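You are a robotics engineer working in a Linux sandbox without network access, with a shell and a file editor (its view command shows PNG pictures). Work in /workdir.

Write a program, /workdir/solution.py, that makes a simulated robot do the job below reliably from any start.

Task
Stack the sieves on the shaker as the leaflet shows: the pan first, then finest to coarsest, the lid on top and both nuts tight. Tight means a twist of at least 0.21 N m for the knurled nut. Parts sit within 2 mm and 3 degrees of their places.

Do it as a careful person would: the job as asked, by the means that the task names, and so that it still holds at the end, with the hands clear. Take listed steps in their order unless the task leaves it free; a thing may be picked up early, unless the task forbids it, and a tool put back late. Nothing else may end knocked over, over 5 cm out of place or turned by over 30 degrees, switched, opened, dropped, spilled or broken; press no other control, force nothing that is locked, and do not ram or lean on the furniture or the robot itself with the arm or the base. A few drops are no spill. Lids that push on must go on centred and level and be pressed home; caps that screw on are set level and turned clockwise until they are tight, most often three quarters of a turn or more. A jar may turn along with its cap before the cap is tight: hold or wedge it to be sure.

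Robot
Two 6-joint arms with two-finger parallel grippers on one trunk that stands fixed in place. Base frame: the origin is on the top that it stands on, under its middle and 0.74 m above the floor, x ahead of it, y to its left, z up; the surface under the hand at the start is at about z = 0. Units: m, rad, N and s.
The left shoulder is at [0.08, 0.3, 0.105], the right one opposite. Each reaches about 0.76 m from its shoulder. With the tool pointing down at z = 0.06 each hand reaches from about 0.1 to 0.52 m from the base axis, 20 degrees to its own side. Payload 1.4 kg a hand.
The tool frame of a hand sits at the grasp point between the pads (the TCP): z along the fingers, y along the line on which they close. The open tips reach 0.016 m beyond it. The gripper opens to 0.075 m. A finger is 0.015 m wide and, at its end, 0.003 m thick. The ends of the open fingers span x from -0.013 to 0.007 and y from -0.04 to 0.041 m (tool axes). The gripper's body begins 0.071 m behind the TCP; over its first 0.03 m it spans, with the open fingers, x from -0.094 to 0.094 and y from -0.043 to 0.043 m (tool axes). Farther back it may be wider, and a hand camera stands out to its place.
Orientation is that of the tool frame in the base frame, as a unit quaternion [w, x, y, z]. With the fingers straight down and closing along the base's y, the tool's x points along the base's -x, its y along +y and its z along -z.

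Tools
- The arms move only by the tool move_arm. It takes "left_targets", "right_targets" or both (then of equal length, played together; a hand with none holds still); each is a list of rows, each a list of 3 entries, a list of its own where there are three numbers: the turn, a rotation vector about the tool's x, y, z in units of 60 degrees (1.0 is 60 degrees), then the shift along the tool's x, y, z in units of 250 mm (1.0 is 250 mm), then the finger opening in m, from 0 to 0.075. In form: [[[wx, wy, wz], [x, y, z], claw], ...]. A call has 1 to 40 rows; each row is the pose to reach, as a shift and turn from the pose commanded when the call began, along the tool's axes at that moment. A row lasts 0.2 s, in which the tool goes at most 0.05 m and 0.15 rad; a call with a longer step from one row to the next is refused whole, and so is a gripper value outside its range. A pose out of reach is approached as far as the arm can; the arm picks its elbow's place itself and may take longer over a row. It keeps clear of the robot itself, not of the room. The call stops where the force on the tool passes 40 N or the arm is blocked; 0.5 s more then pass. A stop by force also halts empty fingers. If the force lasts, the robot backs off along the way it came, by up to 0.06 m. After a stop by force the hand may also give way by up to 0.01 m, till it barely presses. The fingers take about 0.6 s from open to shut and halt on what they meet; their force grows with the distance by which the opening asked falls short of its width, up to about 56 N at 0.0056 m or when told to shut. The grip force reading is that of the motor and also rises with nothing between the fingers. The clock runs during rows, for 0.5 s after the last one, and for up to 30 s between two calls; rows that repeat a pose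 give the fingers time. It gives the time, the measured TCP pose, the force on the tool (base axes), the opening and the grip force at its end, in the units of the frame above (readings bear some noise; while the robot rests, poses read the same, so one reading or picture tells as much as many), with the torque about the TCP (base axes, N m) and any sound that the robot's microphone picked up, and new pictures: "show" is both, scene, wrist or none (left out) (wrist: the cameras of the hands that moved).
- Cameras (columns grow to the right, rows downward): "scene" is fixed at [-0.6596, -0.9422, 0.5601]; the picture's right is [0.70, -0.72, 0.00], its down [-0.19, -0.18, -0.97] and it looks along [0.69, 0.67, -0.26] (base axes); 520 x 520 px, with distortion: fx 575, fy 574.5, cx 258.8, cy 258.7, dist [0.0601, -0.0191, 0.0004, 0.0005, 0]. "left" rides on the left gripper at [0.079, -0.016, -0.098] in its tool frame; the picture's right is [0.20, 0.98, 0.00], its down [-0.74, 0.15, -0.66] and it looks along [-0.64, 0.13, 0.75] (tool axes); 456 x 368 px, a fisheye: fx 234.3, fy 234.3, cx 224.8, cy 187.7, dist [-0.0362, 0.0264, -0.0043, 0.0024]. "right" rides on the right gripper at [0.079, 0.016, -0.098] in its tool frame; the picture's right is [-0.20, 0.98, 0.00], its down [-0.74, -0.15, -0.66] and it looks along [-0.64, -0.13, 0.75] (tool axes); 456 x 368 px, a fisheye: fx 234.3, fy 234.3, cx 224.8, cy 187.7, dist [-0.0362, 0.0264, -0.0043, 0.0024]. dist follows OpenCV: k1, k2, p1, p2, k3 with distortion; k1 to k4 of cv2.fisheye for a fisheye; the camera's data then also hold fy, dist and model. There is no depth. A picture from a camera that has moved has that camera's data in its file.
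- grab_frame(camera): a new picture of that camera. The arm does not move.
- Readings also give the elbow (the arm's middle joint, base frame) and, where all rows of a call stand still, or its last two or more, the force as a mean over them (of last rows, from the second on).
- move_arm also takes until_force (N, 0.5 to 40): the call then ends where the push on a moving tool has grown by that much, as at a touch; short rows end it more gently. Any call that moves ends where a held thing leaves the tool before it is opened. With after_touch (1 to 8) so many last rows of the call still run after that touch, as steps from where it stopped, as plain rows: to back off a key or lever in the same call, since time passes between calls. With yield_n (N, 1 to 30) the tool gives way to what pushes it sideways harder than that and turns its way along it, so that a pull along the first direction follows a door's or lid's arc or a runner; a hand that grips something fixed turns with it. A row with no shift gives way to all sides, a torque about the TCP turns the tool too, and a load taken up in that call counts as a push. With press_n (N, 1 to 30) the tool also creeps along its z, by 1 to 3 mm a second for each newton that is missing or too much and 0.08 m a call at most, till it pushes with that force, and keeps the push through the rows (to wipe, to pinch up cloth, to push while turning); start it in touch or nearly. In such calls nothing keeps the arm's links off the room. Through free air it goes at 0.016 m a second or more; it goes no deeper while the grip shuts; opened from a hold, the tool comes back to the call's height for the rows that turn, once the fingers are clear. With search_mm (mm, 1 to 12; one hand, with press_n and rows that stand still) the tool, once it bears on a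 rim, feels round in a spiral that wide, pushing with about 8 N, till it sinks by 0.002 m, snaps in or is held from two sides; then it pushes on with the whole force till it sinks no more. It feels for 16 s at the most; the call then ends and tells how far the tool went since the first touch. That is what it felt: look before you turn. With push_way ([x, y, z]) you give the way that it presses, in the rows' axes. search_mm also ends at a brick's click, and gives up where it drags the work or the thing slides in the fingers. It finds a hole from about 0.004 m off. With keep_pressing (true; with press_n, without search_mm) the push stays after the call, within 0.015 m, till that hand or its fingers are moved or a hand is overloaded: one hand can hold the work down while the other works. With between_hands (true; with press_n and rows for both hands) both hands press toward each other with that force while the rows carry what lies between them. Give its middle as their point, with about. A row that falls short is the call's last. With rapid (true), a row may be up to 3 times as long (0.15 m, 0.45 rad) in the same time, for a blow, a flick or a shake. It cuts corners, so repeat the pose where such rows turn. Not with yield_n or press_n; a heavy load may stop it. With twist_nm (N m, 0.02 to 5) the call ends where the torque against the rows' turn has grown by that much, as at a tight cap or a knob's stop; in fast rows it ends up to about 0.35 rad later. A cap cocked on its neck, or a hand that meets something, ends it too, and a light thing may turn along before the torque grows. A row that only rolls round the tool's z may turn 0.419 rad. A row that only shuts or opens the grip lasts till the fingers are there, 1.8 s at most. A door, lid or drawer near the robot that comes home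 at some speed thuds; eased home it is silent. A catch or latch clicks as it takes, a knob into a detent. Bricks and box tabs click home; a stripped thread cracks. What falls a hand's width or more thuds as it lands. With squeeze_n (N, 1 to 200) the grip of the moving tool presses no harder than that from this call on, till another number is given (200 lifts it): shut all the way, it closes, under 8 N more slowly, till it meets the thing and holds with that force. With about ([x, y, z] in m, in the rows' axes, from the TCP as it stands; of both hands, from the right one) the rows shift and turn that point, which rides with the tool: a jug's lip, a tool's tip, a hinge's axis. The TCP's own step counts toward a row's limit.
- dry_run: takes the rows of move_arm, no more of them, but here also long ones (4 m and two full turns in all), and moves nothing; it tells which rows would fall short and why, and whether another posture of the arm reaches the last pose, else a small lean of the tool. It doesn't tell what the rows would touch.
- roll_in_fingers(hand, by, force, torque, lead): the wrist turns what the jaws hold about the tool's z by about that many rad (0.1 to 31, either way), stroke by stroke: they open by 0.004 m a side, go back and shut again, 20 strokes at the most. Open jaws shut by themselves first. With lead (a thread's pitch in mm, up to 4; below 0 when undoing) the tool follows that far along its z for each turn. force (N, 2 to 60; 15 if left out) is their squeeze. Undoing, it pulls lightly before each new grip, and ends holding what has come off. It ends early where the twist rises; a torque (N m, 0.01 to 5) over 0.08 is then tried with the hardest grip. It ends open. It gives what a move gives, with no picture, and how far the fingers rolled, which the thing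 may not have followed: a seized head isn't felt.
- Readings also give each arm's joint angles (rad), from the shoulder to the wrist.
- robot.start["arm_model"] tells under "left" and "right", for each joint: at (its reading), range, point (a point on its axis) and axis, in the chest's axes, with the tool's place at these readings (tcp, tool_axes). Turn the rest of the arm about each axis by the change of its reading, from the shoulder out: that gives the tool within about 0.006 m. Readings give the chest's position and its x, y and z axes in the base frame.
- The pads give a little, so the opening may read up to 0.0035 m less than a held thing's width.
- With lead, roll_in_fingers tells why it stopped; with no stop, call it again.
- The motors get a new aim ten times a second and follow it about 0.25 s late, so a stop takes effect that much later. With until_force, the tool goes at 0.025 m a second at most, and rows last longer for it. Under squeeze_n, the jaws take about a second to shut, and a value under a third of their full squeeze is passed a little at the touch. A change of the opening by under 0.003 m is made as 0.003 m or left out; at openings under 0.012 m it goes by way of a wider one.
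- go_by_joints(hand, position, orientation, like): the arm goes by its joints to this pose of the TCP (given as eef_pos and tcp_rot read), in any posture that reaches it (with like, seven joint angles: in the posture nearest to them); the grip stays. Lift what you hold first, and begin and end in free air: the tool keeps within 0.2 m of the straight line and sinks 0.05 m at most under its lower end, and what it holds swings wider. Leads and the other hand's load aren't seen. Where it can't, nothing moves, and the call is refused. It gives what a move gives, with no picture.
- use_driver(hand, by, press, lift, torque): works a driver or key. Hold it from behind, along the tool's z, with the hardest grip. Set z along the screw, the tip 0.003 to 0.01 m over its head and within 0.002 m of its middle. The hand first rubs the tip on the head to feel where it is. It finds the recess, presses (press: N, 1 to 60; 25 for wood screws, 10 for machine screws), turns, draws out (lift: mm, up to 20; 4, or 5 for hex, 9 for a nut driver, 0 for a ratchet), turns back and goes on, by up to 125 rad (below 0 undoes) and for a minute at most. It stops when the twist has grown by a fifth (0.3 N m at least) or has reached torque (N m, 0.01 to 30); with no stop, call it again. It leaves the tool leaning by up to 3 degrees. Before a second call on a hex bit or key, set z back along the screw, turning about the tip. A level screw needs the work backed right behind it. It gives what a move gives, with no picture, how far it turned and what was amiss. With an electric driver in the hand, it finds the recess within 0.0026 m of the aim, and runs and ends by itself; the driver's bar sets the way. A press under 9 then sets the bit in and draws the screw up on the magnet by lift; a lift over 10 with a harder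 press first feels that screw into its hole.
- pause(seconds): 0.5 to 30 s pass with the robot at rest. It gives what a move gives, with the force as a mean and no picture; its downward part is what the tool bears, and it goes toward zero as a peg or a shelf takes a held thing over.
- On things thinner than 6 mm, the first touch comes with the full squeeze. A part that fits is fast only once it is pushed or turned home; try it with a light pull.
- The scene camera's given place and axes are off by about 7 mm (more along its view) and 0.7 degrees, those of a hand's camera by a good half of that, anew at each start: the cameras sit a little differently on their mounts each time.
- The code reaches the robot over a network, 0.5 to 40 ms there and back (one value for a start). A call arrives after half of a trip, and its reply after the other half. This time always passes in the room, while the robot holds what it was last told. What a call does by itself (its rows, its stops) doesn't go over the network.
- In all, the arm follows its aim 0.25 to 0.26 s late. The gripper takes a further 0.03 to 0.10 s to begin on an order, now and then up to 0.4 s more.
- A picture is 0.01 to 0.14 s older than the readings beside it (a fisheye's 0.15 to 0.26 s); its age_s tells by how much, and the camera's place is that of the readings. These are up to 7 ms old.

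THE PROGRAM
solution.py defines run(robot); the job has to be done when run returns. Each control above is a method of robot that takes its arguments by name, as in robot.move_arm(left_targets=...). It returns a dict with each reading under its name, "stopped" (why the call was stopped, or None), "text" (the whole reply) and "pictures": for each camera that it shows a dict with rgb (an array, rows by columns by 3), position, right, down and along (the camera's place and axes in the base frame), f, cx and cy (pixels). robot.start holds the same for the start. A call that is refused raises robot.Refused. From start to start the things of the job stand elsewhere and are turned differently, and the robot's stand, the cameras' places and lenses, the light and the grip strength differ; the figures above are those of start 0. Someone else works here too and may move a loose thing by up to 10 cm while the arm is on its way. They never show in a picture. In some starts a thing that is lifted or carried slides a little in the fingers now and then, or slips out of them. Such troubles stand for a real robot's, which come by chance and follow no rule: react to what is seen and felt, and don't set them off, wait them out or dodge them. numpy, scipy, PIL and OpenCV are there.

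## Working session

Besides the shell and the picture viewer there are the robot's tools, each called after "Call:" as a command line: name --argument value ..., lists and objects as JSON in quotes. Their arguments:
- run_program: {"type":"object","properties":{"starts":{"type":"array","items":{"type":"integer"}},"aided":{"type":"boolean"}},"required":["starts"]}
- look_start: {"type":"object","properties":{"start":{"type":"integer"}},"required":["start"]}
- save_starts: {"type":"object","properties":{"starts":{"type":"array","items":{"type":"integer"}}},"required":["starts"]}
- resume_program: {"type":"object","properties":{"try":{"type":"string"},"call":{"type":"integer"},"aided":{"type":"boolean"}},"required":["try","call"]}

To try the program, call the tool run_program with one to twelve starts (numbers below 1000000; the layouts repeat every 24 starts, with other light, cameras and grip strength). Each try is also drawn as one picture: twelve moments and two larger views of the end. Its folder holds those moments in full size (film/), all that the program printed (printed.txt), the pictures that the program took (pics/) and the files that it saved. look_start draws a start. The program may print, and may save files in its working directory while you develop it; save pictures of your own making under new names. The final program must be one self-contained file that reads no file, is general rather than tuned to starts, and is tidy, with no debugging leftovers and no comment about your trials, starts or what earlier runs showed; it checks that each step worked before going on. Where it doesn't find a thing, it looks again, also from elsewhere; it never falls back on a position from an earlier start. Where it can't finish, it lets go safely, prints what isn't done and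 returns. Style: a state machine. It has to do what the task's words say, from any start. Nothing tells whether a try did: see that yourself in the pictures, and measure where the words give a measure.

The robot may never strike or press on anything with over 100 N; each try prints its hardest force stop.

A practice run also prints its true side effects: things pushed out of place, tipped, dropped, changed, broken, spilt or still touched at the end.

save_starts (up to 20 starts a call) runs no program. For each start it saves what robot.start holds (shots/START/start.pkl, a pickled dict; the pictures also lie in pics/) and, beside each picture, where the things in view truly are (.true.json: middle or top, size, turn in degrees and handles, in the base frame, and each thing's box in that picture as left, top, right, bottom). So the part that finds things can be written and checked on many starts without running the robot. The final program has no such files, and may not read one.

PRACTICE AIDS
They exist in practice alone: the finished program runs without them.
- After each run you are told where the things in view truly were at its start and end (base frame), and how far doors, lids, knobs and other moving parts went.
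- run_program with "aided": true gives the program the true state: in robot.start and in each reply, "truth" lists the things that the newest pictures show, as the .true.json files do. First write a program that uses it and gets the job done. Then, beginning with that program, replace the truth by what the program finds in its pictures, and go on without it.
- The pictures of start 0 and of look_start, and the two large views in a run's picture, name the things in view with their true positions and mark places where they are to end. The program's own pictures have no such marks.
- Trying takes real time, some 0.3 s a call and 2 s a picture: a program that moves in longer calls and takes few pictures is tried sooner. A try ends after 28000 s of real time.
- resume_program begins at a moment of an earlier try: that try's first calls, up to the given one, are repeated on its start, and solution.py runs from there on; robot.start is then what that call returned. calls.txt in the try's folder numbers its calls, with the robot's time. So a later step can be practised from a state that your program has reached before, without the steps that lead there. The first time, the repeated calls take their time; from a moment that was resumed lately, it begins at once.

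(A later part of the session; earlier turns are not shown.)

```bash
cd /workdir && cat dev/src/20_world.py dev/src/30_models.py
```

```text
# ------------------------------------------------------------------ what is known

WANDER = np.radians([0.2, 0.2, 0.25, 0.3, 0.3, 0.3])  # the share of the joint errors that changes with posture
ON_TABLE = (0.0003, 0.003, 0.003)  # spread of the height and the two leans of a thing that stands on the table


class World:
    """Kalman filter over the errors of the arms and cameras and the poses of the things."""

    def __init__(self, joints):
        spreads = {}
        for side in SIDES:
            spreads[side, 'zero'] = np.radians([1.0, 1.0, 1.2, 2.5, 2.0, 2.5])
            spreads[side, 'wander'] = WANDER
            spreads[side, 'base'] = [0.006, 0.006, 0.002]
            spreads[side, 'mount'] = [0.004] * 3 + [0.008] * 3
        for name in PARTS + ['shaker']:
            spreads[name] = [0.0] * 6
        ends = np.cumsum([len(s) for s in spreads.values()])
        self.slot = {key: slice(end - len(s), end) for (key, s), end in zip(spreads.items(), ends)}
        self.mean = np.zeros(ends[-1])
        self.cov = np.diag(np.concatenate(list(spreads.values())) ** 2)
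        self.joints = dict(joints)
        self.known = set()
        self.holder = {}  # name: (side, frame in the tool in which its pose is kept)

    def part(self, key, state=None):
        return (self.mean if state is None else state)[..., self.slot[key]]

    def joint_error(self, side, state=None):
        return self.part((side, 'zero'), state) + self.part((side, 'wander'), state)

    def tool(self, side, state=None):
        return shift(self.part((side, 'base'), state)) @ forward(side, self.joints[side] + self.joint_error(side, state))

    def joints_for(self, side, tools):
        """The readings at which the tool truly is at these poses."""
        return backward(side, shift(-self.part((side, 'base'))) @ tools) - self.joint_error(side)

    def mount(self, side, state=None):
        return camera_mount(side) @ upright(self.part((side, 'mount'), state))

    def camera(self, side, state=None):
        return self.tool(side, state) @ self.mount(side, state)

    def pose(self, name, state=None):
        pose = upright(self.part(name, state))
        if name in self.holder:
            side, frame = self.holder[name]
            return self.tool(side, state) @ frame @ pose
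        return pose

    def in_tool(self, name):
        return self.holder[name][1] @ upright(self.part(name))

    def standing(self, but=()):
        return {name: self.pose(name) for name in sorted(self.known) if name not in self.holder and name not in but}

    def linearise(self, pose_at):
        """A pose that depends on the state, and its derivative by the state."""
        poses = pose_at(self.mean + 1e-6 * np.eye(len(self.mean) + 1, len(self.mean), -1))
        return poses[0], step_between(poses[0], poses[1:]).T / 1e-6

    def expect(self, pose_at):
        pose, slope = self.linearise(pose_at)
        return pose, slope @ self.cov @ slope.T

    def observe(self, pose_at, measured, weight):
        """Take in a measured pose with the information matrix weight."""
        prior = self.mean.copy()
        for _ in range(3):
            pose, slope = self.linearise(pose_at)
            gain = self.cov @ slope.T @ np.linalg.solve(np.eye(6) + weight @ slope @ self.cov @ slope.T, weight)
            self.mean = prior + gain @ (step_between(pose, measured) + slope @ (self.mean - prior))
        self.cov -= gain @ slope @ self.cov
        self.cov = (self.cov + self.cov.T) / 2

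    def arm_moved(self, side, joints):
        distance = length(joints - self.joints[side])
        self.joints[side] = joints
        if distance > 0.003:
            keep, slot = np.exp(-0.04 - distance / 0.8), self.slot[side, 'wander']
            self.mean[slot] *= keep
            self.cov[slot] *= keep
            self.cov[:, slot] *= keep
            self.loosen((side, 'wander'), WANDER * np.sqrt(1 - keep ** 2))

    def loosen(self, key, spread):
        self.cov[self.slot[key], self.slot[key]] += np.diag(np.square(spread))

    def put(self, name, pose, spread):
        """Start afresh on a thing that stands at this pose."""
        slot = self.slot[name]
        self.holder.pop(name, None)
        self.known.add(name)
        self.mean[slot] = six_of(pose)
        self.cov[slot] = self.cov[:, slot] = 0
        self.loosen(name, spread)

    def derive(self, name, pose_at, spread, holder=None):
        """Set a thing's pose (in its holder's frame) to a function of the state."""
        slot = self.slot[name]
        pose, slope = self.linearise(pose_at)
        change = np.eye(len(self.mean))
        change[slot] = slope
        self.cov = change @ self.cov @ change.T
        self.mean[slot] = six_of(pose)
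        self.loosen(name, spread)
        self.known.add(name)
        self.holder.pop(name, None)
        if holder:
            self.holder[name] = holder

    def attach(self, name, side, spread):
        frame = inverse(self.tool(side)) @ shift(self.pose(name)[:3, 3])
        self.derive(name, lambda s: inverse(self.tool(side, s) @ frame) @ self.pose(name, s), spread, (side, frame))

    def forget(self, name):
        self.holder.pop(name, None)
        self.known.discard(name)


# ------------------------------------------------------------------ what the things look like

# A tint says how brightness, red minus green and green minus blue change towards the inside of an edge.
DARK, BRIGHT, ANY, BRASS = (-1, 0, 0), (1, 0, 0), (1, 1.5, 1.5), (0, 0.6, 1.2)
BAND_TINT = {'blue sieve': (0, -0.33, -0.94), 'green sieve': (0, -0.73, 0.68), 'yellow sieve': (0, 0.24, 0.97),
             'red sieve': (0, 1, 0), 'black sieve': DARK}
# Radius and height of the circles that show on the rounded edges of the things.
CIRCLES = {
    'bore': [0.0502, 0.0335], 'band top': [0.0519, 0.0328], 'band foot': [0.0519, 0.0089], 'pan top': [0.0518, 0.0332],
    'disc near': [0.054, 0.0136], 'disc far': [0.0534, 0.0144], 'disc foot': [0.0535, 0.0062],
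    'knob top': [0.0117, 0.0384], 'knob foot': [0.0126, 0.0155],
    'bush near': [0.0117, 0.0215], 'bush far': [0.0114, 0.0225], 'bush foot': [0.0115, 0.0069], 'bush bore': [0.0041, 0.022],
    'nut top': [0.0134, 0.015], 'nut foot': [0.0131, 0.0045], 'nut bore': [0.0041, 0.015], 'collar foot': [0.0085, 0.0008],
    'seat bore': [0.0497, 0.0533], 'seat top': [0.0555, 0.0533], 'seat floor': [0.0497, 0.045],
    'rod top': [0.0029, 0.2491]}
# Outline of a finger in the tool frame, with y counted from its pad.
FINGER_OUTER = np.array([(0.007, 0.0032, 0.0170), (0.007, 0.0080, -0.010), (0.007, 0.0205, -0.040)])
FINGER_INNER = np.array([(0.007, 0.0004, 0.0174), (-0.0057, 0.0, 0.016), (-0.0521, 0.0028, -0.035)])


def solids(name):
    """Upright cylinders (x, y, radius, bottom, top) that make up a thing, in its own frame."""
    if name in NUTS:
        return [(0, 0, NUT_R, COLLAR_H, NUT_H), (0, 0, COLLAR_R, 0, COLLAR_H)]
    if name == 'lid':
        return ([(0, 0, LID_R, LID_SKIRT, LID_TOP), (0, 0, 0.049, 0, LID_SKIRT), (0, 0, KNOB_R, LID_TOP, KNOB_TOP)]
                + [(x, 0, BUSH_R, LID_SKIRT, BUSH_TOP) for x in (-ROD_Y, ROD_Y)])
    if name == 'shaker':
        return [(0, 0, PLATE_X, 0, PLATE_TOP)] + [(0, y, ROD_R, 0, ROD_TOP) for y in (-ROD_Y, ROD_Y)]
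    return [(0, 0, RING_R, RING_SKIRT - 0.002, RING_H), (0, 0, 0.049, 0, RING_SKIRT)]


def edge(points, along, inward, tint):
    """Samples of an edge: the point, the stretch that it stands for, the way to the inside (or 0) and the tint."""
    return np.stack(np.broadcast_arrays(points, along, np.asarray(inward, float), np.asarray(tint, float)), 1)


def line(start, end, inward, tint, count):
    start, end = np.asarray(start, float), np.asarray(end, float)
    along = (end - start) / count
    return edge(start + (np.arange(count)[:, None] + 0.5) * along, along, inward, tint)


def arc(eye, circle, facing, inward, tint, count, centre=(0, 0)):
    """One of the CIRCLES: its near side (facing 1), far side (-1) or all of it (0); inward is (to the axis, up)."""
    radius, height = CIRCLES[circle]
    angle = (np.arange(count) + 0.5) * 2 * np.pi / count
    out = np.c_[np.cos(angle), np.sin(angle), np.zeros(count)]
    points = np.r_[centre, height] + radius * out
    samples = edge(points, np.cross(UP, out) * radius * 2 * np.pi / count, inward[1] * UP - inward[0] * out, tint)
    return samples[facing * (out * (eye - points)).sum(1) >= abs(facing) * 0.08 * length(eye - points)]


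def flanks(eye, centre, radius, bottom, top, tint, count=6):
    """The two outlines of an upright cylinder."""
    to_eye = eye[:2] - centre
    spread = np.arccos(min(radius / length(to_eye), 1))
    lines = []
    for angle in np.arctan2(to_eye[1], to_eye[0]) + np.array([spread, -spread]):
        out = np.array([np.cos(angle), np.sin(angle), 0])
        foot = np.r_[centre, 0] + radius * out
        lines.append(line(foot + bottom * UP, foot + top * UP, -out * (tint != ANY), tint, count))
    return np.vstack(lines)


def ring_edges(name, eye):
    edges = [arc(eye, 'bore', 0, (1, 0), DARK, 96)]
    if name in BAND_TINT:
        tint = BAND_TINT[name]
        return edges + [arc(eye, 'band top', 1, (0, -1), tint, 120), arc(eye, 'band foot', 1, (0, 1), tint, 120),
                        flanks(eye, (0, 0), RING_R, 0.010, 0.032, tint)]
    return edges + [flanks(eye, (0, 0), RING_R, 0.009, 0.032, ANY),
                    arc(eye, 'pan top', 1, *(((0, 1), BRIGHT) if name == 'pan' else ((0, 0), ANY)), 72)]


def lid_edges(eye):
    edges = [arc(eye, 'disc near', 1, (0, 1), BRIGHT, 96), arc(eye, 'disc far', -1, (0, 0), ANY, 96),
             arc(eye, 'disc foot', 1, (0, 0), ANY, 72),
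             arc(eye, 'knob top', -1, (1, 0), DARK, 30), arc(eye, 'knob foot', 1, (1, 0), DARK, 30),
             flanks(eye, (0, 0), KNOB_R, LID_TOP + 0.003, KNOB_TOP - 0.003, DARK)]
    for centre in (-ROD_Y, 0), (ROD_Y, 0):
        edges += [arc(eye, 'bush near', 1, (0, 1), BRIGHT, 24, centre), arc(eye, 'bush far', -1, (0, 0), ANY, 24, centre),
                  arc(eye, 'bush foot', 1, (0, 0), ANY, 24, centre), arc(eye, 'bush bore', 0, (1, 0), DARK, 16, centre),
                  flanks(eye, centre, BUSH_R, LID_SKIRT + 0.002, BUSH_TOP - 0.002, ANY)]
    return edges


def nut_edges(eye):
    return [arc(eye, 'nut top', -1, (1, 0), BRASS, 40), arc(eye, 'nut foot', 1, (1, 0), BRASS, 40),
            arc(eye, 'collar foot', 1, (1, 0), BRASS, 24), arc(eye, 'nut bore', 0, (1, 0), (-0.5, -0.3, -0.6), 16),
            flanks(eye, (0, 0), NUT_R, COLLAR_H + 0.001, NUT_H - 0.001, BRASS, 4)]


def shaker_edges(eye):
    edges = [arc(eye, 'seat bore', 0, (1, 0), (-2, 0, 0), 72), arc(eye, 'seat top', 1, (1, 0), (2, 0, 0), 72),
             arc(eye, 'seat floor', -1, (1, 0), (2, 0, 0), 72)]
    corners = np.array([(1, -1), (1, 1), (-1, 1), (-1, -1)]) * [PLATE_X, PLATE_Y]
    for start, end in zip(corners, np.roll(corners, -1, 0)):
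        out = np.r_[start + end, 0] / length(start + end)
        height = PLATE_FOOT if out[:2] @ (eye[:2] - start) > 0 else PLATE_TOP
        margin = 0.04 * (end - start)
        edges.append(line([*start + margin, height], [*end - margin, height], -out, DARK, 30))
    for y in (-ROD_Y, ROD_Y):
        edges += [flanks(eye, (0, y), ROD_R, 0.06, ROD_TOP - 0.004, ANY, 45),
                  arc(eye, 'rod top', -1 if eye[2] > ROD_TOP else 1, (0, 0), ANY, 10, (0, y))]
    return edges


def finger_edges(gap):
    edges = []
    for sign in (1, -1):
        outer, inner = ((points + [0, gap / 2, 0]) * [1, sign, 1] for points in (FINGER_OUTER, FINGER_INNER))
        edges += [line(outer[0], outer[1], (0, -sign, 0), DARK, 14), line(outer[1], outer[2], (0, -sign, 0), DARK, 20),
                  line(inner[1], inner[2], (0, sign, 0), DARK, 36), line(inner[0], inner[1], (0, sign, 0), DARK, 6),
                  line(inner[0], outer[0], -UP, DARK, 3)]
    return np.vstack(edges)


def hand_hulls(gap):
    """Convex pieces of the hand that its camera sees, in the tool frame."""
    cuts = [(-0.013, 0.003, 0.016), (-0.025, 0.007, -0.01), (-0.075, 0.026, -0.052), (-0.088, 0.026, -0.068)]
    rings = np.array([[(x, y + gap / 2, z) for x in (back, 0.008) for y in (0, thick)] for back, thick, z in cuts])
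    fingers = [np.vstack(rings[k:k + 2]) * [1, sign, 1] for k in range(3) for sign in (1, -1)]
    return fingers + [grid((-0.09, 0.01), np.linspace(-0.05, 0.05, 5), (-0.063, -0.16))]


def unhidden(points, eye, blocks):
    """Which points can be seen from the eye past the cylinders."""
    free = np.ones(len(points), bool)
    sight = eye - points
    for x, y, radius, bottom, top in blocks:
        first, last = np.sort((np.array([[bottom + 0.0006], [top - 0.0006]]) - points[:, 2]) / sight[:, 2], 0).clip(0, 1)
        offset = points[:, :2] - (x, y)
        nearest = np.clip(-(offset * sight[:, :2]).sum(1) / (sight[:, :2] ** 2).sum(1), first, last)
        free &= (last <= first) | (length(offset + nearest[:, None] * sight[:, :2]) > radius - 0.0006)
    return free


def thing_edges(name, eye):
    """The edges of a thing that show from an eye in its own frame."""
    if name in NUTS:
        edges = nut_edges(eye)
    elif name == 'lid':
        edges = lid_edges(eye)
    elif name == 'shaker':
        edges = shaker_edges(eye)
    else:
        edges = ring_edges(name, eye)
    edges = np.vstack(edges)
    return edges[unhidden(edges[:, 0], eye, solids(name))]
```

```bash
cd /workdir && cat dev/src/32_view.py dev/src/40_space.py
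```

```text
# ------------------------------------------------------------------ fitting edges in a picture

FAINT = 0.025  # relative change of brightness per pixel at which an edge counts half


@dataclass
class Fit:
    pose: np.ndarray  # in the camera frame
    weight: np.ndarray  # its information matrix
    middle: np.ndarray  # of the edges that show
    score: float  # the share of these edges that were found
    extent: float  # their length in pixels
    surprise: float  # squared Mahalanobis distance from the expected pose

    @property
    def merit(self):
        return self.score - 0.004 * self.surprise


class View:
    """One fisheye picture of a hand camera."""

    def __init__(self, picture, gains):
        self.focal = np.array([picture['f'], picture.get('fy', picture['f'])])
        self.centre = np.array([picture['cx'], picture['cy']])
        self.dist = picture['dist']
        self.rgb = cv2.GaussianBlur(picture['rgb'].astype(np.float32) * np.float32(gains), (0, 0), 0.6)
        red, green, blue = np.moveaxis(self.rgb, 2, 0)
        self.planes = np.dstack([self.rgb.mean(2), red - green, green - blue])
        self.all_pixels = np.dstack(np.mgrid[:red.shape[0], :red.shape[1]][::-1])
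        self.valid = length((self.all_pixels - self.centre) / self.focal) < 1.01
        self.valid[:3] = self.valid[-3:] = self.valid[:, :3] = self.valid[:, -3:] = False
        self.blockers = {}  # name: pose in the camera frame
        self.slopes = {}

    def bend(self, angle):
        square = angle * angle
        k1, k2, k3, k4 = self.dist
        return 1 + square * (k1 + square * (k2 + square * (k3 + square * k4)))

    def pixels(self, points):
        aside = np.hypot(points[..., 0], points[..., 1]) + 1e-9
        angle = np.arctan2(aside, points[..., 2])
        return self.centre + self.focal * points[..., :2] * (angle * self.bend(angle) / aside)[..., None]

    def rays(self, pixels):
        offset = (pixels - self.centre) / self.focal
        angle = bent = length(offset) + 1e-9
        for _ in range(6):
            angle = bent / self.bend(angle)
        return np.concatenate([offset * (np.sin(angle) / bent)[..., None], np.cos(angle)[..., None]], -1)

    def cells(self, pixels):
        rows, columns = self.valid.shape
        return (np.clip(pixels[..., 1] + 0.5, 0, rows - 1).astype(int), np.clip(pixels[..., 0] + 0.5, 0, columns - 1).astype(int))

    def mask_hand(self, mount, gap):
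        mask = np.zeros(self.valid.shape, np.uint8)
        for hull in hand_hulls(gap):
            cv2.fillConvexPoly(mask, cv2.convexHull(self.pixels(carry(inverse(mount), hull)).round().astype(np.int32)), 1)
        self.valid &= cv2.dilate(mask, cv2.getStructuringElement(cv2.MORPH_ELLIPSE, (7, 7))) == 0

    def mask_balls(self, centres, radii):
        mask = np.zeros(self.valid.shape, np.uint8)
        for pixel, centre, radius in zip(self.pixels(centres), centres, radii):
            if centre[2] > 0:
                cv2.circle(mask, tuple(pixel.astype(int).tolist()), int(self.focal[0] * radius / length(centre)), 1, -1)
        self.valid &= mask == 0

    def colours(self, points):
        """Brightness, and red minus green and green minus blue as shares of it, at points of the camera frame."""
        planes = self.planes[self.cells(self.pixels(points))]
        return np.concatenate([planes[..., :1], planes[..., 1:] / (planes[..., :1] + 1)], -1)

    def shows(self, points, but=None):
        """Which points of the camera frame lie in the picture, hidden by neither the hand nor another thing."""
        free = self.valid[self.cells(self.pixels(points))]
        for name, pose in self.blockers.items():
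            if name != but and free.any():
                into = inverse(pose)
                free &= unhidden(carry(into, points), into[:3, 3], solids(name))
        return free

    def project(self, edges, pose):
        """Pixels, normals (towards the inside) and pixel lengths of edge samples at the pose(s)."""
        pixels, ahead, inside = (self.pixels(carry(pose, edges[:, 0] + 0.01 * way))
                                 for way in (0, edges[:, 1], 0.01 * edges[:, 2]))
        along = (ahead - pixels) * 100
        stretch = length(along) + 1e-9
        normals = along[..., ::-1] * [1, -1] / stretch[..., None]
        normals *= np.where((normals * (inside - pixels)).sum(-1) < 0, -1, 1)[..., None]
        return pixels, normals, stretch

    def motion(self, edges, pose, normals):
        """How far each sample moves along its normal for a step of the pose."""
        points = carry(pose, edges[:, 0])
        moved = self.pixels(points + 1e-6 * np.eye(3)[:, None]) - self.pixels(points)
        by_shift = (moved * normals).sum(-1).T / 1e-6
        return np.c_[by_shift, np.cross(points - pose[:3, 3], by_shift)]

    @staticmethod
    def response(slope, edges):
        tinted = slope * edges[:, 3]
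        return np.where(edges[:, 2].any(1), tinted.sum(-1).clip(0), length(tinted))

    def match(self, edges, poses, blur):
        """A quick score of how well the edges fit at each of many poses."""
        if blur not in self.slopes:
            soft = cv2.GaussianBlur(self.planes, (0, 0), blur)
            scale = np.hypot(1, blur) / 8 / (soft[..., :1] + 20)
            self.slopes[blur] = [cv2.Sobel(soft, -1, 1 - k, k) * scale for k in (0, 1)]
        scores = []
        for batch in np.array_split(poses, len(poses) // 1000 + 1):
            pixels, normals, stretch = self.project(edges, batch)
            cells = self.cells(pixels)
            right, down = (slope[cells] for slope in self.slopes[blur])
            across = self.response(right * normals[..., :1] + down * normals[..., 1:], edges) ** 2
            astray = length((down * normals[..., :1] - right * normals[..., 1:]) * edges[:, 3]) ** 2
            each = np.where(self.valid[cells], across / (across + 6 * astray + FAINT ** 2), 0.25)
            scores.append((each * stretch).sum(1) / (stretch.sum(1) + 1e-9))
        return np.concatenate(scores)

    def offsets(self, edges, pixels, normals, reach):
        """For each sample the way along its normal to the likeliest edge, and the trust in it."""
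        half = int(np.ceil(5 * reach)) + 2
        way = np.arange(-half, half + 1)[:, None] * 0.5
        along = normals[:, ::-1] * [1, -1]
        profile = sum(cv2.remap(self.planes, np.float32(pixels + way[..., None] * normals + side * along), None,
                                cv2.INTER_LINEAR, borderMode=cv2.BORDER_REPLICATE) for side in (-1.2, 0, 1.2)) / 3
        strength = self.response((profile[2:] - profile[:-2]) / (profile[..., :1].mean(0) + 20), edges)
        before, here, after = strength[:-2], strength[1:-1], strength[2:]
        peak = (here > before) & (here >= after)
        place = way[2:-2] + 0.25 * peak * (before - after) / np.minimum(before - 2 * here + after, -1e-9)
        trust = peak * here ** 2 / (here ** 2 + FAINT ** 2) * np.exp(-0.5 * (place / reach) ** 2)
        best = (trust * here ** 0.3).argmax(0), np.arange(len(edges))
        return place[best], trust[best]

    def visible(self, name, pose, edges=None):
        edges = thing_edges(name, inverse(pose)[:3, 3]) if edges is None else edges
        return edges[self.shows(carry(pose, edges[:, 0]), name)]

    def share(self, name, pose):
        """How much of a thing's edges the picture would show."""
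        edges = thing_edges(name, inverse(pose)[:3, 3])
        stretch = length(edges[:, 1])
        return stretch @ self.shows(carry(pose, edges[:, 0]), name) / (stretch.sum() + 1e-9)

    def refine(self, name, pose, expected, cov, edges=None):
        stiffness = np.linalg.inv(cov + 1e-9 * np.eye(6))
        for reach in (2.5, 1.8, 1.3, 1.0, 0.8, 0.8):
            seen = self.visible(name, pose, edges)
            if len(seen) < 8:
                return None
            pixels, normals, stretch = self.project(seen, pose)
            offset, trust = self.offsets(seen, pixels, normals, reach)
            motion = self.motion(seen, pose, normals)
            weighted = motion.T * trust * np.minimum(stretch / 3, 1) / (1.2 * reach) ** 2
            weight, pull = weighted @ motion, weighted @ offset
            alone = nudge(pose, np.linalg.solve(weight + np.diag([400] * 3 + [25] * 3), pull))
            pose = nudge(pose, np.linalg.solve(weight + stiffness, pull - stiffness @ step_between(expected, pose)))
        drift = step_between(expected, pose)
        return Fit(alone, weight, carry(pose, seen[:, 0]).mean(0), trust @ stretch / stretch.sum(), stretch.sum(),
                   drift @ stiffness @ drift)

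    def fit(self, name, expected, cov, edges=None):
        """Find a thing near its expected pose in the camera frame; None if too little of it shows."""
        seen = self.visible(name, expected, edges)
        if len(seen) < 8:
            return None
        motion = self.motion(seen, expected, self.project(seen, expected)[1])
        root = np.linalg.cholesky(cov + 1e-9 * np.eye(6))
        _, spread, ways = np.linalg.svd(motion @ root / np.sqrt(len(seen)), full_matrices=False)
        starts = [expected]
        if spread[0] > 0.7:
            spread = spread[:4].clip(1e-6)
            pitch = 1.5
            while np.prod(2 * np.floor(3 * spread / pitch) + 1) > 4000:
                pitch *= 1.15
            tries = grid(*[np.arange(-int(3 * s / pitch), int(3 * s / pitch) + 1) * pitch / s for s in spread])
            tries = tries[length(tries) < 3.3]
            steps = tries @ ways[:4] @ root.T
            poses = shift(expected[:3, 3] + steps[:, :3])
            poses[:, :3, :3] = Rotation.from_rotvec(steps[:, 3:]).as_matrix() @ expected[:3, :3]
            scores = self.match(seen[::len(seen) // 70 + 1], poses, 1.0 if pitch < 2 else 2.0) - 0.004 * length(tries) ** 2
            for _ in range(3):
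                best = scores.argmax()
                if scores[best] > 0.15:
                    starts.append(poses[best])
                scores[length((tries - tries[best]) * spread) < 2.2 * pitch] = -1
        fits = [self.refine(name, start, expected, cov, edges) for start in starts]
        return max((fit for fit in fits if fit), key=lambda fit: fit.merit, default=None)


# ------------------------------------------------------------------ keeping clear

FINGER_BALLS = np.array(  # x, y from the pad, z, radius
    [(x, 0.001, 0.012, 0.004) for x in (-0.009, 0.003)]
    + [(x, 0.002, 0.001, 0.006) for x in (-0.013, 0.002)]
    + [(x, 0.004, -0.014, 0.008) for x in (-0.022, -0.011, 0.001)]
    + [(x, 0.008, -0.032, 0.011) for x in (-0.040, -0.021, -0.002)]
    + [(x, 0.012, -0.055, 0.014) for x in (-0.070, -0.048, -0.026, -0.005)])
BODY_BALLS = np.array(
    [(x, y, -0.081, 0.017) for x in (-0.078, -0.054, -0.030, -0.006) for y in (-0.028, 0, 0.028)]
    + [(-0.044, 0, z, 0.04) for z in (-0.11, -0.14, -0.17)]
    + [(x, 0, -0.105 - (0.08 - x) * 0.3, 0.012) for x in (0.01, 0.03, 0.05)])
LINK_BALLS = (np.array([(0, 0, z, 0.04) for z in np.linspace(0.05, UPPER_ARM, 5)]),
              np.array([(x, 0, FOREARM[1], 0.037) for x in np.linspace(0, FOREARM[0], 6)]),
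              np.array([(0, 0, -0.037, 0.04)]))


def hand_balls(side, opening):
    finger = FINGER_BALLS + [0, opening / 2, 0, 0]
    camera = [*camera_mount(side)[:3, 3] + [0.002, 0, -0.003], 0.019]
    return np.vstack([finger, finger * [1, -1, 1, 1], BODY_BALLS, camera])


def arm_balls(side, q):
    """A coarse cover of a whole arm in the base frame."""
    sets = LINK_BALLS + (np.array([(-0.02, 0, -0.03, 0.06), (-0.02, 0, -0.11, 0.08), (0.08, 0, -0.1, 0.03)]),)
    return np.vstack([np.c_[carry(frame, balls[:, :3]), balls[:, 3]] for frame, balls in zip(link_frames(side, q), sets)])


def part_balls(name):
    if name in NUTS:
        return np.array([[0, 0, 0.009, 0.014]])
    angles = np.arange(24) * np.pi / 12
    levels = (0.008,) if name == 'lid' else (0.008, 0.026)
    balls = [(0.045 * np.cos(a), 0.045 * np.sin(a), z, 0.008) for a in angles for z in levels]
    if name == 'lid':
        balls += [(x, 0, 0.014, 0.013) for x in (-ROD_Y, ROD_Y)]
    return np.array(balls)


class Space:
    """What one arm has to keep clear of, given the poses of the things and the other arm's joints."""

    def __init__(self, world, side, poses):
        self.world, self.side = world, side
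        self.shaker = poses.get('shaker')
        self.posts = [(-0.01, 0, 0.07, 0, 1.0)] + [(*arm_base(s)[:2], 0.055, 0, 0.14) for s in SIDES]
        for name, pose in poses.items():
            for x, y, radius, bottom, top in solids(name):
                foot = carry(pose, [(x, y, 0)])[0]
                slant = radius * np.sin(lean_of(pose))
                self.posts.append((foot[0], foot[1], radius, foot[2] + bottom - slant, foot[2] + top + slant))
        self.other = arm_balls(other(side), world.joints[other(side)]) + [0, 0, 0, 0.02]
        # Nothing is known of the room beyond the parts, so the arm stays inside a fence round them.
        places = np.array([pose[:2, 3] for pose in poses.values()] + [(0.5, 0.0)])
        self.fence_x = places[:, 0].max() + 0.075
        self.fence_y = 0.5 if self.shaker is None else max(self.shaker[1, 3] + 0.65, 0.45)

    def gap(self, centres, radii, table=True):
        """Least clearance of balls (..., n, 3) from the surroundings."""
        x, y, z = np.moveaxis(centres.astype(np.float32), -1, 0)
        near = np.minimum(self.fence_y - y, (self.fence_x + 0.35 * z - x) * 0.94)
        if table:
            near = np.minimum(near, z)
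        for px, py, radius, bottom, top in self.posts:
            aside, above = np.hypot(x - px, y - py) - radius, np.maximum(z - top, bottom - z)
            inside = np.minimum(np.maximum(aside, above), 0)
            near = np.minimum(near, np.hypot(np.maximum(aside, 0), np.maximum(above, 0)) + inside)
        if self.shaker is not None:
            local = carry(inverse(self.shaker), centres)
            for half_x, half_y, top in ((PLATE_X, PLATE_Y, PLATE_TOP), (0.069, 0.096, 0.03)):
                out = np.stack([np.abs(local[..., 0]) - half_x, np.abs(local[..., 1]) - half_y, z - top], -1)
                near = np.minimum(near, length(np.maximum(out, 0)) + np.minimum(out.max(-1), 0))
        for bx, by, bz, radius in self.other:
            near = np.minimum(near, np.sqrt((x - bx) ** 2 + (y - by) ** 2 + (z - bz) ** 2) - radius)
        return (near - radii).min(-1)

    def clearance(self, tools, opening, load=None, table=True):
        """Least clearance at each tool pose; -1 where the arm cannot take it. load is (name, pose in the tool)."""
        q = self.world.joints_for(self.side, tools)
        able = joint_room(q) > 0.04
        result = np.full(len(tools), -1.0)
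        if not able.any():
            return result
        balls = hand_balls(self.side, opening)
        if load is not None:
            held = part_balls(load[0])
            balls = np.vstack([balls, np.c_[carry(load[1], held[:, :3]), held[:, 3]]])
        hand = carry(tools[able], balls[:, :3])
        links = [carry(f, b[:, :3]) for f, b in zip(link_frames(self.side, q[able]), LINK_BALLS)]
        own = (length(hand[:, :, None] - links[0][:, None]) - balls[:, 3, None]).min((1, 2)) - 0.05
        radii = np.concatenate([balls[:, 3], LINK_BALLS[1][:, 3], LINK_BALLS[2][:, 3]])
        result[able] = np.minimum(own, self.gap(np.concatenate([hand] + links[1:], 1), radii, table))
        return result

    def route(self, start, goal, opening, load=None):
        """Stances on a short way from start to goal with as much clearance as can be had, or None."""
        rng = np.random.default_rng(0)
        scale = np.array([1, 1, 1, 0.12, 0.15])
        ends = np.array([start, goal])
        ends_free = self.clearance(stance_pose(ends), opening, load)

        def spare(stances, margin):
            allowed = (ends_free.clip(0) - 0.002 + 0.2 * length((stances[:, None] - ends) * scale)).min(1)
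            free = self.clearance(stance_pose(stances), opening, load)
            close = length((stances - start) * scale) < 0.03
            return free - np.where(close & (ends_free[0] < 0), ends_free[0] - 0.002, np.minimum(margin, allowed))

        def between(a, b):
            return np.linspace(a, b, int(length((b - a) * scale) / 0.008) + 2)

        for margin, count, spread in ((0.025, 150, 0.05), (0.022, 500, 0.10), (0.012, 600, 0.12), (0.004, 400, 0.08)):
            if spare(between(start, goal), margin).min() >= 0:
                return ends
            stances = start + rng.uniform(-0.05, 1.05, (4 * count, 1)).clip(0, 1) * (goal - start)
            stances[:, :3] += rng.normal(0, spread, (4 * count, 3)) * rng.uniform(0.2, 1, (4 * count, 1))
            stances[:, 3] += rng.normal(0, 4 * spread, 4 * count)
            stances[:, 4] += rng.normal(0.05, (0.5 if load else 2) * spread, 4 * count)
            nodes = np.vstack([ends, stances[spare(stances, margin) >= 0][:count]])
            cost = length((nodes[:, None] - nodes) * scale)
            cost += 0.01 + 1.5 * cost ** 2
            checked = set()
            for _ in range(count):
                total, before = dijkstra(cost, indices=0, return_predecessors=True)
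                if not np.isfinite(total[1]):
                    break
                chain = [1]
                while chain[-1] != 0:
                    chain.append(before[chain[-1]])
                blocked = False
                for a, b in set(zip(chain, chain[1:])) - checked:
                    if spare(between(nodes[a], nodes[b]), margin).min() < 0:
                        cost[a, b] = cost[b, a] = np.inf
                        blocked = True
                    checked.add((a, b))
                if not blocked:
                    return nodes[chain[::-1]]
        return None
```

```bash
cd /workdir && cat dev/src/45_eyes.py dev/src/50_arm.py dev/src/70_job.py
```

```text
# ------------------------------------------------------------------ finding and following the things

TABLE_COLOUR = np.array([180.0, 155.0, 125.0])
BAND_COLOUR = {'pan': (115, 0.15, 0.19), 'blue sieve': (90, -0.2, -0.4), 'green sieve': (90, -0.3, 0.4),
               'yellow sieve': (115, 0.27, 0.7), 'red sieve': (92, 0.7, 0.15), 'black sieve': (65, 0.11, 0.11)}


def footprint(name):
    return {'lid': LID_R, 'shaker': 0.068}.get(name, NUT_R if name in NUTS else RING_R)


def is_brass(colours):
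    return (colours[..., 1] > 0.2) & (colours[..., 1] < 0.5) & (colours[..., 2] > 0.36) & (colours[..., 0] > 50)


def white_balance(picture):
    """Gains that give the table its usual colour."""
    pixels = picture['rgb'][:len(picture['rgb']) // 2].reshape(-1, 3).astype(float)
    red, green, blue = pixels.T
    table = pixels[(red > green) & (green > blue) & (blue < 0.9 * red) & (blue > 0.5 * red) & (red > 60)]
    return TABLE_COLOUR / np.median(table, 0) if len(table) > 2000 else np.ones(3)


class Eyes:
    """Looks with the hand cameras and keeps the world up to date."""

    def __init__(self, robot, world):
        self.robot, self.world = robot, world
        self.gains = {side: white_balance(robot.start['pictures'][side]) for side in SIDES}
        self.mounted = set()  # the cameras whose place on the hand has been measured
        self.lost = set(PARTS + ['shaker'])  # the things whose place is not known now
        self.fixed = {'shaker'}  # the things that nobody moves

    def look(self, side, gap, wanted=(), picture=None):
        """Follow the things in view and search for those that are gone or wanted; returns the fits by name."""
        world = self.world
        view = View(picture or self.robot.grab_frame(camera=side)['pictures'][side], self.gains[side])
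        if side not in self.mounted and gap > 0.07:
            self.find_fingers(view, side, gap)
        held = [name for name, holder in world.holder.items() if holder[0] == side]
        view.mask_hand(world.mount(side), gap + 0.005 * (gap > 0.01 and bool(held)))
        balls = arm_balls(other(side), world.joints[other(side)])
        view.mask_balls(carry(inverse(world.camera(side)), balls[:, :3]), balls[:, 3])
        lost_before, fits = set(self.lost), {}
        poses = self.place_blockers(view, side)
        for name in sorted(poses, key=lambda n: (n not in held, length(poses[n][:3, 3]) / footprint(n) ** 0.5)):
            self.follow(view, side, name, fits)
        sought = (self.lost - lost_before) | (self.lost & set(wanted))
        for kind, names in (('shaker', ['shaker']), ('ring', RINGS), ('lid', ['lid']), (NUTS[0], NUTS)):
            if sought & set(names):
                self.search(view, side, kind, names, fits)
        return fits

    def place_blockers(self, view, side):
        into = inverse(self.world.camera(side))
        view.blockers = {name: into @ self.world.pose(name) for name in sorted(self.world.known - self.lost)}
        return view.blockers

    def seen_from(self, side, name):
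        return lambda state: inverse(self.world.camera(side, state)) @ self.world.pose(name, state)

    def take_in(self, pose_at, fit, depth_share=0.003):
        """Pass a fit on to the filter, with an allowance for the errors of the edge model."""
        distance = length(fit.middle)
        lever = np.eye(6)
        lever[:3, 3:] = np.cross(np.eye(3), fit.pose[:3, 3] - fit.middle).T
        floor = np.diag([(0.0001 + 0.0005 * distance) ** 2] * 3 + [0.005 ** 2] * 3)
        floor[:3, :3] += depth_share ** 2 * np.outer(fit.middle, fit.middle)
        self.world.observe(pose_at, fit.pose, np.linalg.solve(np.eye(6) + fit.weight @ lever @ floor @ lever.T, fit.weight))

    def find_fingers(self, view, side, gap):
        def pose_at(state):
            return inverse(self.world.mount(side, state))

        fit = view.fit('fingers', *self.world.expect(pose_at), finger_edges(gap))
        if fit and fit.score > 0.75:
            self.take_in(pose_at, fit, 0.006)
            self.mounted.add(side)

    def follow(self, view, side, name, fits):
        expected, cov = self.world.expect(self.seen_from(side, name))
        size = view.focal[0] * footprint(name) / length(expected[:3, 3])
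        share = view.share(name, expected)
        if share < 0.2 or size < (6 if name in NUTS else 20):
            return
        fit = view.fit(name, expected, cov)
        if fit and fit.score > 0.5 and fit.surprise < 30 and fit.extent > 30:
            self.take_in(self.seen_from(side, name), fit)
            self.place_blockers(view, side)
            fits[name] = fit
        elif share > 0.55 and name not in self.fixed and name not in self.world.holder:
            self.lost.add(name)
            self.place_blockers(view, side)

    def is_free(self, places, kind):
        """Which places lie on the table, away from the robot and from the things whose place is known."""
        x, y = places.T
        free = (x > -0.02) & (x < 0.66) & (np.abs(y) < 0.8)
        taken = [(np.zeros(2), 0.05)] + [(arm_base(side)[:2], 0.045) for side in SIDES]
        taken += [(pose[:2, 3], footprint(name)) for name, pose in self.world.standing(self.lost).items()]
        for centre, radius in taken:
            free &= length(places - centre) > radius + footprint(kind) - 0.012
        return free

    def scan(self, view, side, kind):
        """The likeliest poses (base frame) of a kind of thing on the table, best first."""
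        camera, cov = self.world.expect(lambda state: self.world.camera(side, state))
        into, eye = inverse(camera), camera[:3, 3]
        height = {'shaker': PLATE_TOP, 'ring': 0.028}.get(kind, 0.012)
        doubt = min(int(np.sqrt(cov[3, 3] + cov[4, 4]) / 0.022), 2) * (kind not in NUTS)
        found = []
        for step, blur, closest, farthest in ((4, 2.5, 0, 6 * footprint(kind)), (2, 1.3, 6 * footprint(kind), 0.75)):
            rays = view.rays(view.all_pixels[::step, ::step].reshape(-1, 2)) @ camera[:3, :3].T
            reach = (height - eye[2]) / np.minimum(rays[:, 2], -1e-6)
            sight = (rays * reach[:, None])[(reach > closest) & (reach <= farthest)]
            sight = sight[self.is_free(eye[:2] + sight[:, :2], kind)]
            if kind in NUTS:
                sight = sight[is_brass(view.colours(sight @ camera[:3, :3]))]
            tiles = np.unique((sight[:, :2] / 0.07).round(), axis=0, return_inverse=True)[1].ravel()
            for tile in np.unique(tiles):
                edges = thing_edges(kind, height * UP - sight[tiles == tile].mean(0))
                edges = edges[length(edges[:, 0, :2]) < 0.056] if kind == 'lid' else edges
                points = np.vstack([sight[tiles == tile] * (1 + 0.045 * k) for k in range(-doubt, doubt + 1)])
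                poses = shift(eye + points - height * UP)
                scores = view.match(edges[::len(edges) // 50 + 1], into @ poses, blur)
                found += [(scores[k], poses[k], blur) for k in np.argsort(-scores)[:12] if scores[k] > 0.3]
        peaks = []
        for _, pose, blur in sorted(found, key=lambda entry: -entry[0]):
            if all(length(pose[:2, 3] - peak[:2, 3]) > 0.8 * footprint(kind) for peak in peaks):
                peaks.append(self.best_yaw(view, into, kind, pose, blur))
            if len(peaks) == {'ring': 9, 'shaker': 3, 'lid': 3}.get(kind, 6):
                break
        return peaks

    @staticmethod
    def best_yaw(view, into, kind, pose, blur):
        if kind not in ('lid', 'shaker'):
            return pose
        tries = []
        for yaw in np.arange(-1.57, 1.57, 0.07) if kind == 'lid' else np.arange(-0.3, 0.31, 0.03):
            poses = shift(grid((-0.003, 0, 0.003), (-0.003, 0, 0.003), (0,))) @ pose @ turn(Z, yaw)
            scores = view.match(thing_edges(kind, inverse(into @ poses[4])[:3, 3]), into @ poses, blur)
            tries.append((scores.max(), poses[scores.argmax()]))
        return max(tries, key=lambda entry: entry[0])[1]

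    @staticmethod
    def ring_name(view, pose):
        """Which ring this is, by the colour of its wall; None if the wall does not show well."""
        eye = inverse(pose)[:3, 3]
        angles = np.arctan2(eye[1], eye[0]) + np.linspace(-0.9, 0.9, 31)
        points = carry(pose, np.c_[RING_R * np.cos(angles), RING_R * np.sin(angles), np.full(31, 0.021)])
        points = points[view.shows(points)]
        if len(points) < 15 or length(eye[:2]) - RING_R < 0.45 * eye[2]:
            return None
        colour = np.median(view.colours(points), 0)
        misses = {name: length((colour - known) / (150, 1, 1)) for name, known in BAND_COLOUR.items()}
        best, second = sorted(misses, key=misses.get)[:2]
        return best if misses[best] < 0.7 * misses[second] else None

    @staticmethod
    def is_convincing(view, name, fit):
        if fit.score < 0.62 or fit.surprise > 20 or view.share(name, fit.pose) < (0.3 if name == 'shaker' else 0.5):
            return False
        if name not in NUTS:
            return True
        circle = turn(Z, np.arange(24) * np.pi / 12)[:, :3, 0]
        top, around = (view.colours(carry(fit.pose, points)) for points in (0.009 * circle + NUT_H * UP, 0.03 * circle))
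        return fit.score > 0.68 and is_brass(top).mean() > 0.7 and (np.abs(around[:, 2] - 0.22) < 0.08).mean() > 0.5

    def search(self, view, side, kind, names, fits):
        world = self.world
        for pose in self.scan(view, side, kind):
            missing = [name for name in names if name in self.lost]
            if not missing or not self.is_free(pose[None, :2, 3], kind)[0]:
                continue
            start = inverse(world.camera(side)) @ pose
            pose = shift(-pose[2, 3] * UP) @ pose
            expected, cov = world.expect(lambda state: inverse(world.camera(side, state)) @ pose)
            spread = (0.03, 0.03, *ON_TABLE, 0.1)
            axes = np.kron(np.eye(2), expected[:3, :3])
            cov += axes @ np.diag(np.square(spread)) @ axes.T
            fit = view.refine(kind, start, expected, cov)
            name = missing[0]
            if kind == 'ring' and fit:
                name = self.ring_name(view, fit.pose)
                fit = view.refine(name, fit.pose, expected, cov) if name in missing else None
            if fit and self.is_convincing(view, name, fit):
                world.put(name, pose, spread)
                self.take_in(self.seen_from(side, name), fit)
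                self.lost.discard(name)
                self.place_blockers(view, side)
                fits[name] = fit


# ------------------------------------------------------------------ moving a soft arm

SHAKE = np.array([1, 1, -1, 1, -1, 1])  # joints shaken with these signs keep the hand nearly still


class Setback(Exception):
    """A step did not go as planned; the state machine decides how to go on."""


def read_joints(reply, side):
    angles, sign = reply[side + '_joint angles'], SIDES[side]
    return np.array([-sign * angles[0], angles[1], angles[3], angles[4], sign * (angles[5] - np.pi / 2), sign * angles[6]])


def read_pose(reply, side):
    pose = shift(reply[side + '_eef_pos'])
    pose[:3, :3] = Rotation.from_quat(np.roll(reply[side + '_tcp_rot'], -1)).as_matrix()
    return pose


class Arm:
    """Moves one arm to true tool poses, making up for the friction and the sag of its joints."""

    def __init__(self, robot, world, side):
        self.robot, self.world, self.side = robot, world, side
        self.reply = robot.start
        self.opening = 0.075
        self.squeeze = 200
        self.sag = np.radians([0, 0, 0.4, 0, 0, 0])
        self.command = None  # joint angles that the motors aim at

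    @property
    def joints(self):
        return self.world.joints[self.side]

    @property
    def tool(self):
        return self.world.tool(self.side)

    @property
    def gap(self):
        return self.reply[self.side + '_finger_gap']

    @property
    def stick(self):
        """How far each joint trails its command through friction."""
        return np.radians([0.45, 0.9 + 0.65 * np.sin(self.joints[1]), 1.15, 1.1, 0.8, 0.75])

    def take_in(self, reply):
        self.reply = reply
        for side in SIDES:
            self.world.arm_moved(side, read_joints(reply, side))

    def anchor(self):
        """Make the motors aim at where the arm is."""
        pose = forward(self.side, self.joints)
        self.command = self.joints
        self.take_in(self.robot.go_by_joints(
            hand=self.side, position=pose[:3, 3].tolist(), like=list(self.reply[self.side + '_joint angles']),
            orientation=np.roll(Rotation.from_matrix(pose[:3, :3]).as_quat(), 1).tolist()))

    def play(self, commands, **options):
        """Send joint commands, one for each row; returns why the arm stopped, or None."""
        if not np.isfinite(commands).all():
            raise Setback('a pose is out of reach')
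        steps = [self.command]
        for command in np.clip(commands, JOINT_LOW + 0.003, JOINT_HIGH - 0.003):
            step = step_between(forward(self.side, steps[-1]), forward(self.side, command))
            count = int(max(length(step[:3]) / 0.046, length(step[3:]) / 0.14)) + 1
            steps.extend(np.linspace(steps[-1], command, count + 1)[1:])
        for first in range(1, len(steps), 40):
            chunk = np.array(steps[first:first + 40])
            moves = inverse(forward(self.side, self.command)) @ forward(self.side, chunk)
            rows = [[(step[3:] / (np.pi / 3)).tolist(), (step[:3] / 0.25).tolist(), float(self.opening)]
                    for step in step_between(np.eye(4), moves)]
            self.take_in(self.robot.move_arm(**{self.side + '_targets': rows}, squeeze_n=self.squeeze, **options))
            self.command = chunk[-1]
            if self.reply['stopped']:
                self.command = backward(self.side, read_pose(self.reply, self.side))
                return self.reply['stopped']
        return None

    def grip(self, opening, squeeze=200):
        self.opening, self.squeeze = opening, squeeze
        self.play([self.command])

    def follow(self, tools, speed=0.15, rest=2, **options):
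        """Pass through closely spaced tool poses, leading each joint by its friction."""
        path = np.vstack([self.joints, self.world.joints_for(self.side, tools)[1:]])
        if not np.isfinite(path).all():
            raise Setback('a pose is out of reach')
        poses = forward(self.side, path)
        steps = step_between(poses[:-1], poses[1:])
        way = np.r_[0, np.cumsum(np.maximum(length(steps[:, :3]), 0.25 * length(steps[:, 3:])) + 1e-9)]
        pace = np.minimum(1, 0.4 * np.arange(1, int(way[-1] / (0.2 * speed)) + 4))
        pace = np.minimum(pace, pace[::-1])
        marks = np.cumsum(pace) / pace.sum() * way[-1]
        stick = self.stick
        lead, last, commands = np.clip((self.command + self.sag - self.joints) / stick, -1, 1), self.joints, []
        for q in np.stack([np.interp(marks, way, column) for column in path.T], 1):
            lead, last = np.clip(lead + 4 * (q - last) / stick, -1, 1), q
            commands.append(q + 0.8 * lead * stick - self.sag)
        return self.play(commands + commands[-1:] * rest, **options)

    def move(self, tool, speed=0.08, **options):
        """Go straight to a tool pose through free air."""
        if self.follow(blend(self.tool, tool, 12), speed, **options):
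            raise Setback(self.reply['stopped'])
        self.check(tool)

    def travel(self, stances, speed=0.15):
        legs = [np.linspace(a, b, 20) for a, b in zip(stances, stances[1:])]
        if self.follow(stance_pose(np.vstack(legs)), speed):
            raise Setback(self.reply['stopped'])
        self.check(stance_pose(stances[-1]))

    def check(self, tool):
        miss = step_between(self.tool, tool)
        if length(miss[:3]) > 0.03 or length(miss[3:]) > 0.15:
            self.anchor()
            raise Setback('the arm did not get where it was sent')

    def ease(self, tools, swings=9, force=1.6):
        """Creep through tool poses, shaking the joints free of their friction, and let the shake die away."""
        path = self.world.joints_for(self.side, np.reshape(tools, (-1, 4, 4)))
        sizes = np.r_[np.full(len(path) - 1, 1.3), np.linspace(force if len(path) == 1 else 1.3, 0.65, swings)]
        centres = np.vstack([path] + [path[-1]] * (swings - 1)) - self.sag
        commands = centres + (sizes * (-1) ** np.arange(len(sizes)))[:, None] * SHAKE * self.stick
        if self.play(np.vstack([np.repeat(commands, 2, 0), centres[-1], centres[-1]])):
            raise Setback(self.reply['stopped'])
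        return self.joints - path[-1]

    def settle(self, tool, within=0.001, tries=3):
        """Come to rest at a pose in free air, and learn how the joints sag there."""
        for _ in range(tries):
            self.sag = np.clip(self.sag + 0.8 * self.ease(tool), -0.06, 0.06)
            miss = step_between(self.tool, tool)
            if length(miss[:2]) < within and abs(miss[2]) < 2 * within:
                break


# ------------------------------------------------------------------ the job

NEAR_VIEW, FAR_VIEW = (0.17, 0.15, 0.06), (0.25, 0.29, 0.62)  # distance from the arm's base, height and tilt
PARKED = 0.8  # outward bearing of an arm at rest


def vantage(side, outward, view=NEAR_VIEW):
    """The stance from which an arm looks in a direction, counted outward from straight ahead."""
    heading = outward * SIDES[side]
    return np.r_[arm_base(side)[:2] + view[0] * np.array([np.cos(heading), np.sin(heading)]), view[1], heading, view[2]]


class Job:
    """The state machine: each state does one step and returns the next state."""

    def __init__(self, robot):
        self.robot = robot
        self.world = World({side: read_joints(robot.start, side) for side in SIDES})
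        self.eyes = Eyes(robot, self.world)
        self.arms = {side: Arm(robot, self.world, side) for side in SIDES}

    def look(self, arm, wanted=()):
        return self.eyes.look(arm.side, arm.gap, wanted)

    def go(self, arm, stance, load=None):
        space = Space(self.world, arm.side, self.world.standing())
        route = space.route(stance_of(arm.tool), stance, max(arm.gap, arm.opening), load)
        if route is None:
            raise Setback('there is no clear way')
        arm.travel(route)

    def look_from(self, side, stance, wanted):
        """Look from a vantage if the arm can get there."""
        arm = self.arms[side]
        if Space(self.world, side, self.world.standing()).clearance(stance_pose([stance]), arm.opening)[0] > 0.02:
            self.go(arm, stance)
            self.look(arm, wanted)

    def survey(self):
        everything = PARTS + ['shaker']
        for side, arm in self.arms.items():
            self.eyes.look(side, arm.gap, everything, self.robot.start['pictures'][side])
        for arm in self.arms.values():
            arm.anchor()
        for outward in (0, -1.0, PARKED):
            for side in SIDES:
                self.look_from(side, vantage(side, outward), everything)
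        for side in SIDES:
            for outward in (0.3, -0.3, -0.9):
                self.look_from(side, vantage(side, outward, FAR_VIEW), everything)
            self.go(self.arms[side], vantage(side, PARKED))
```

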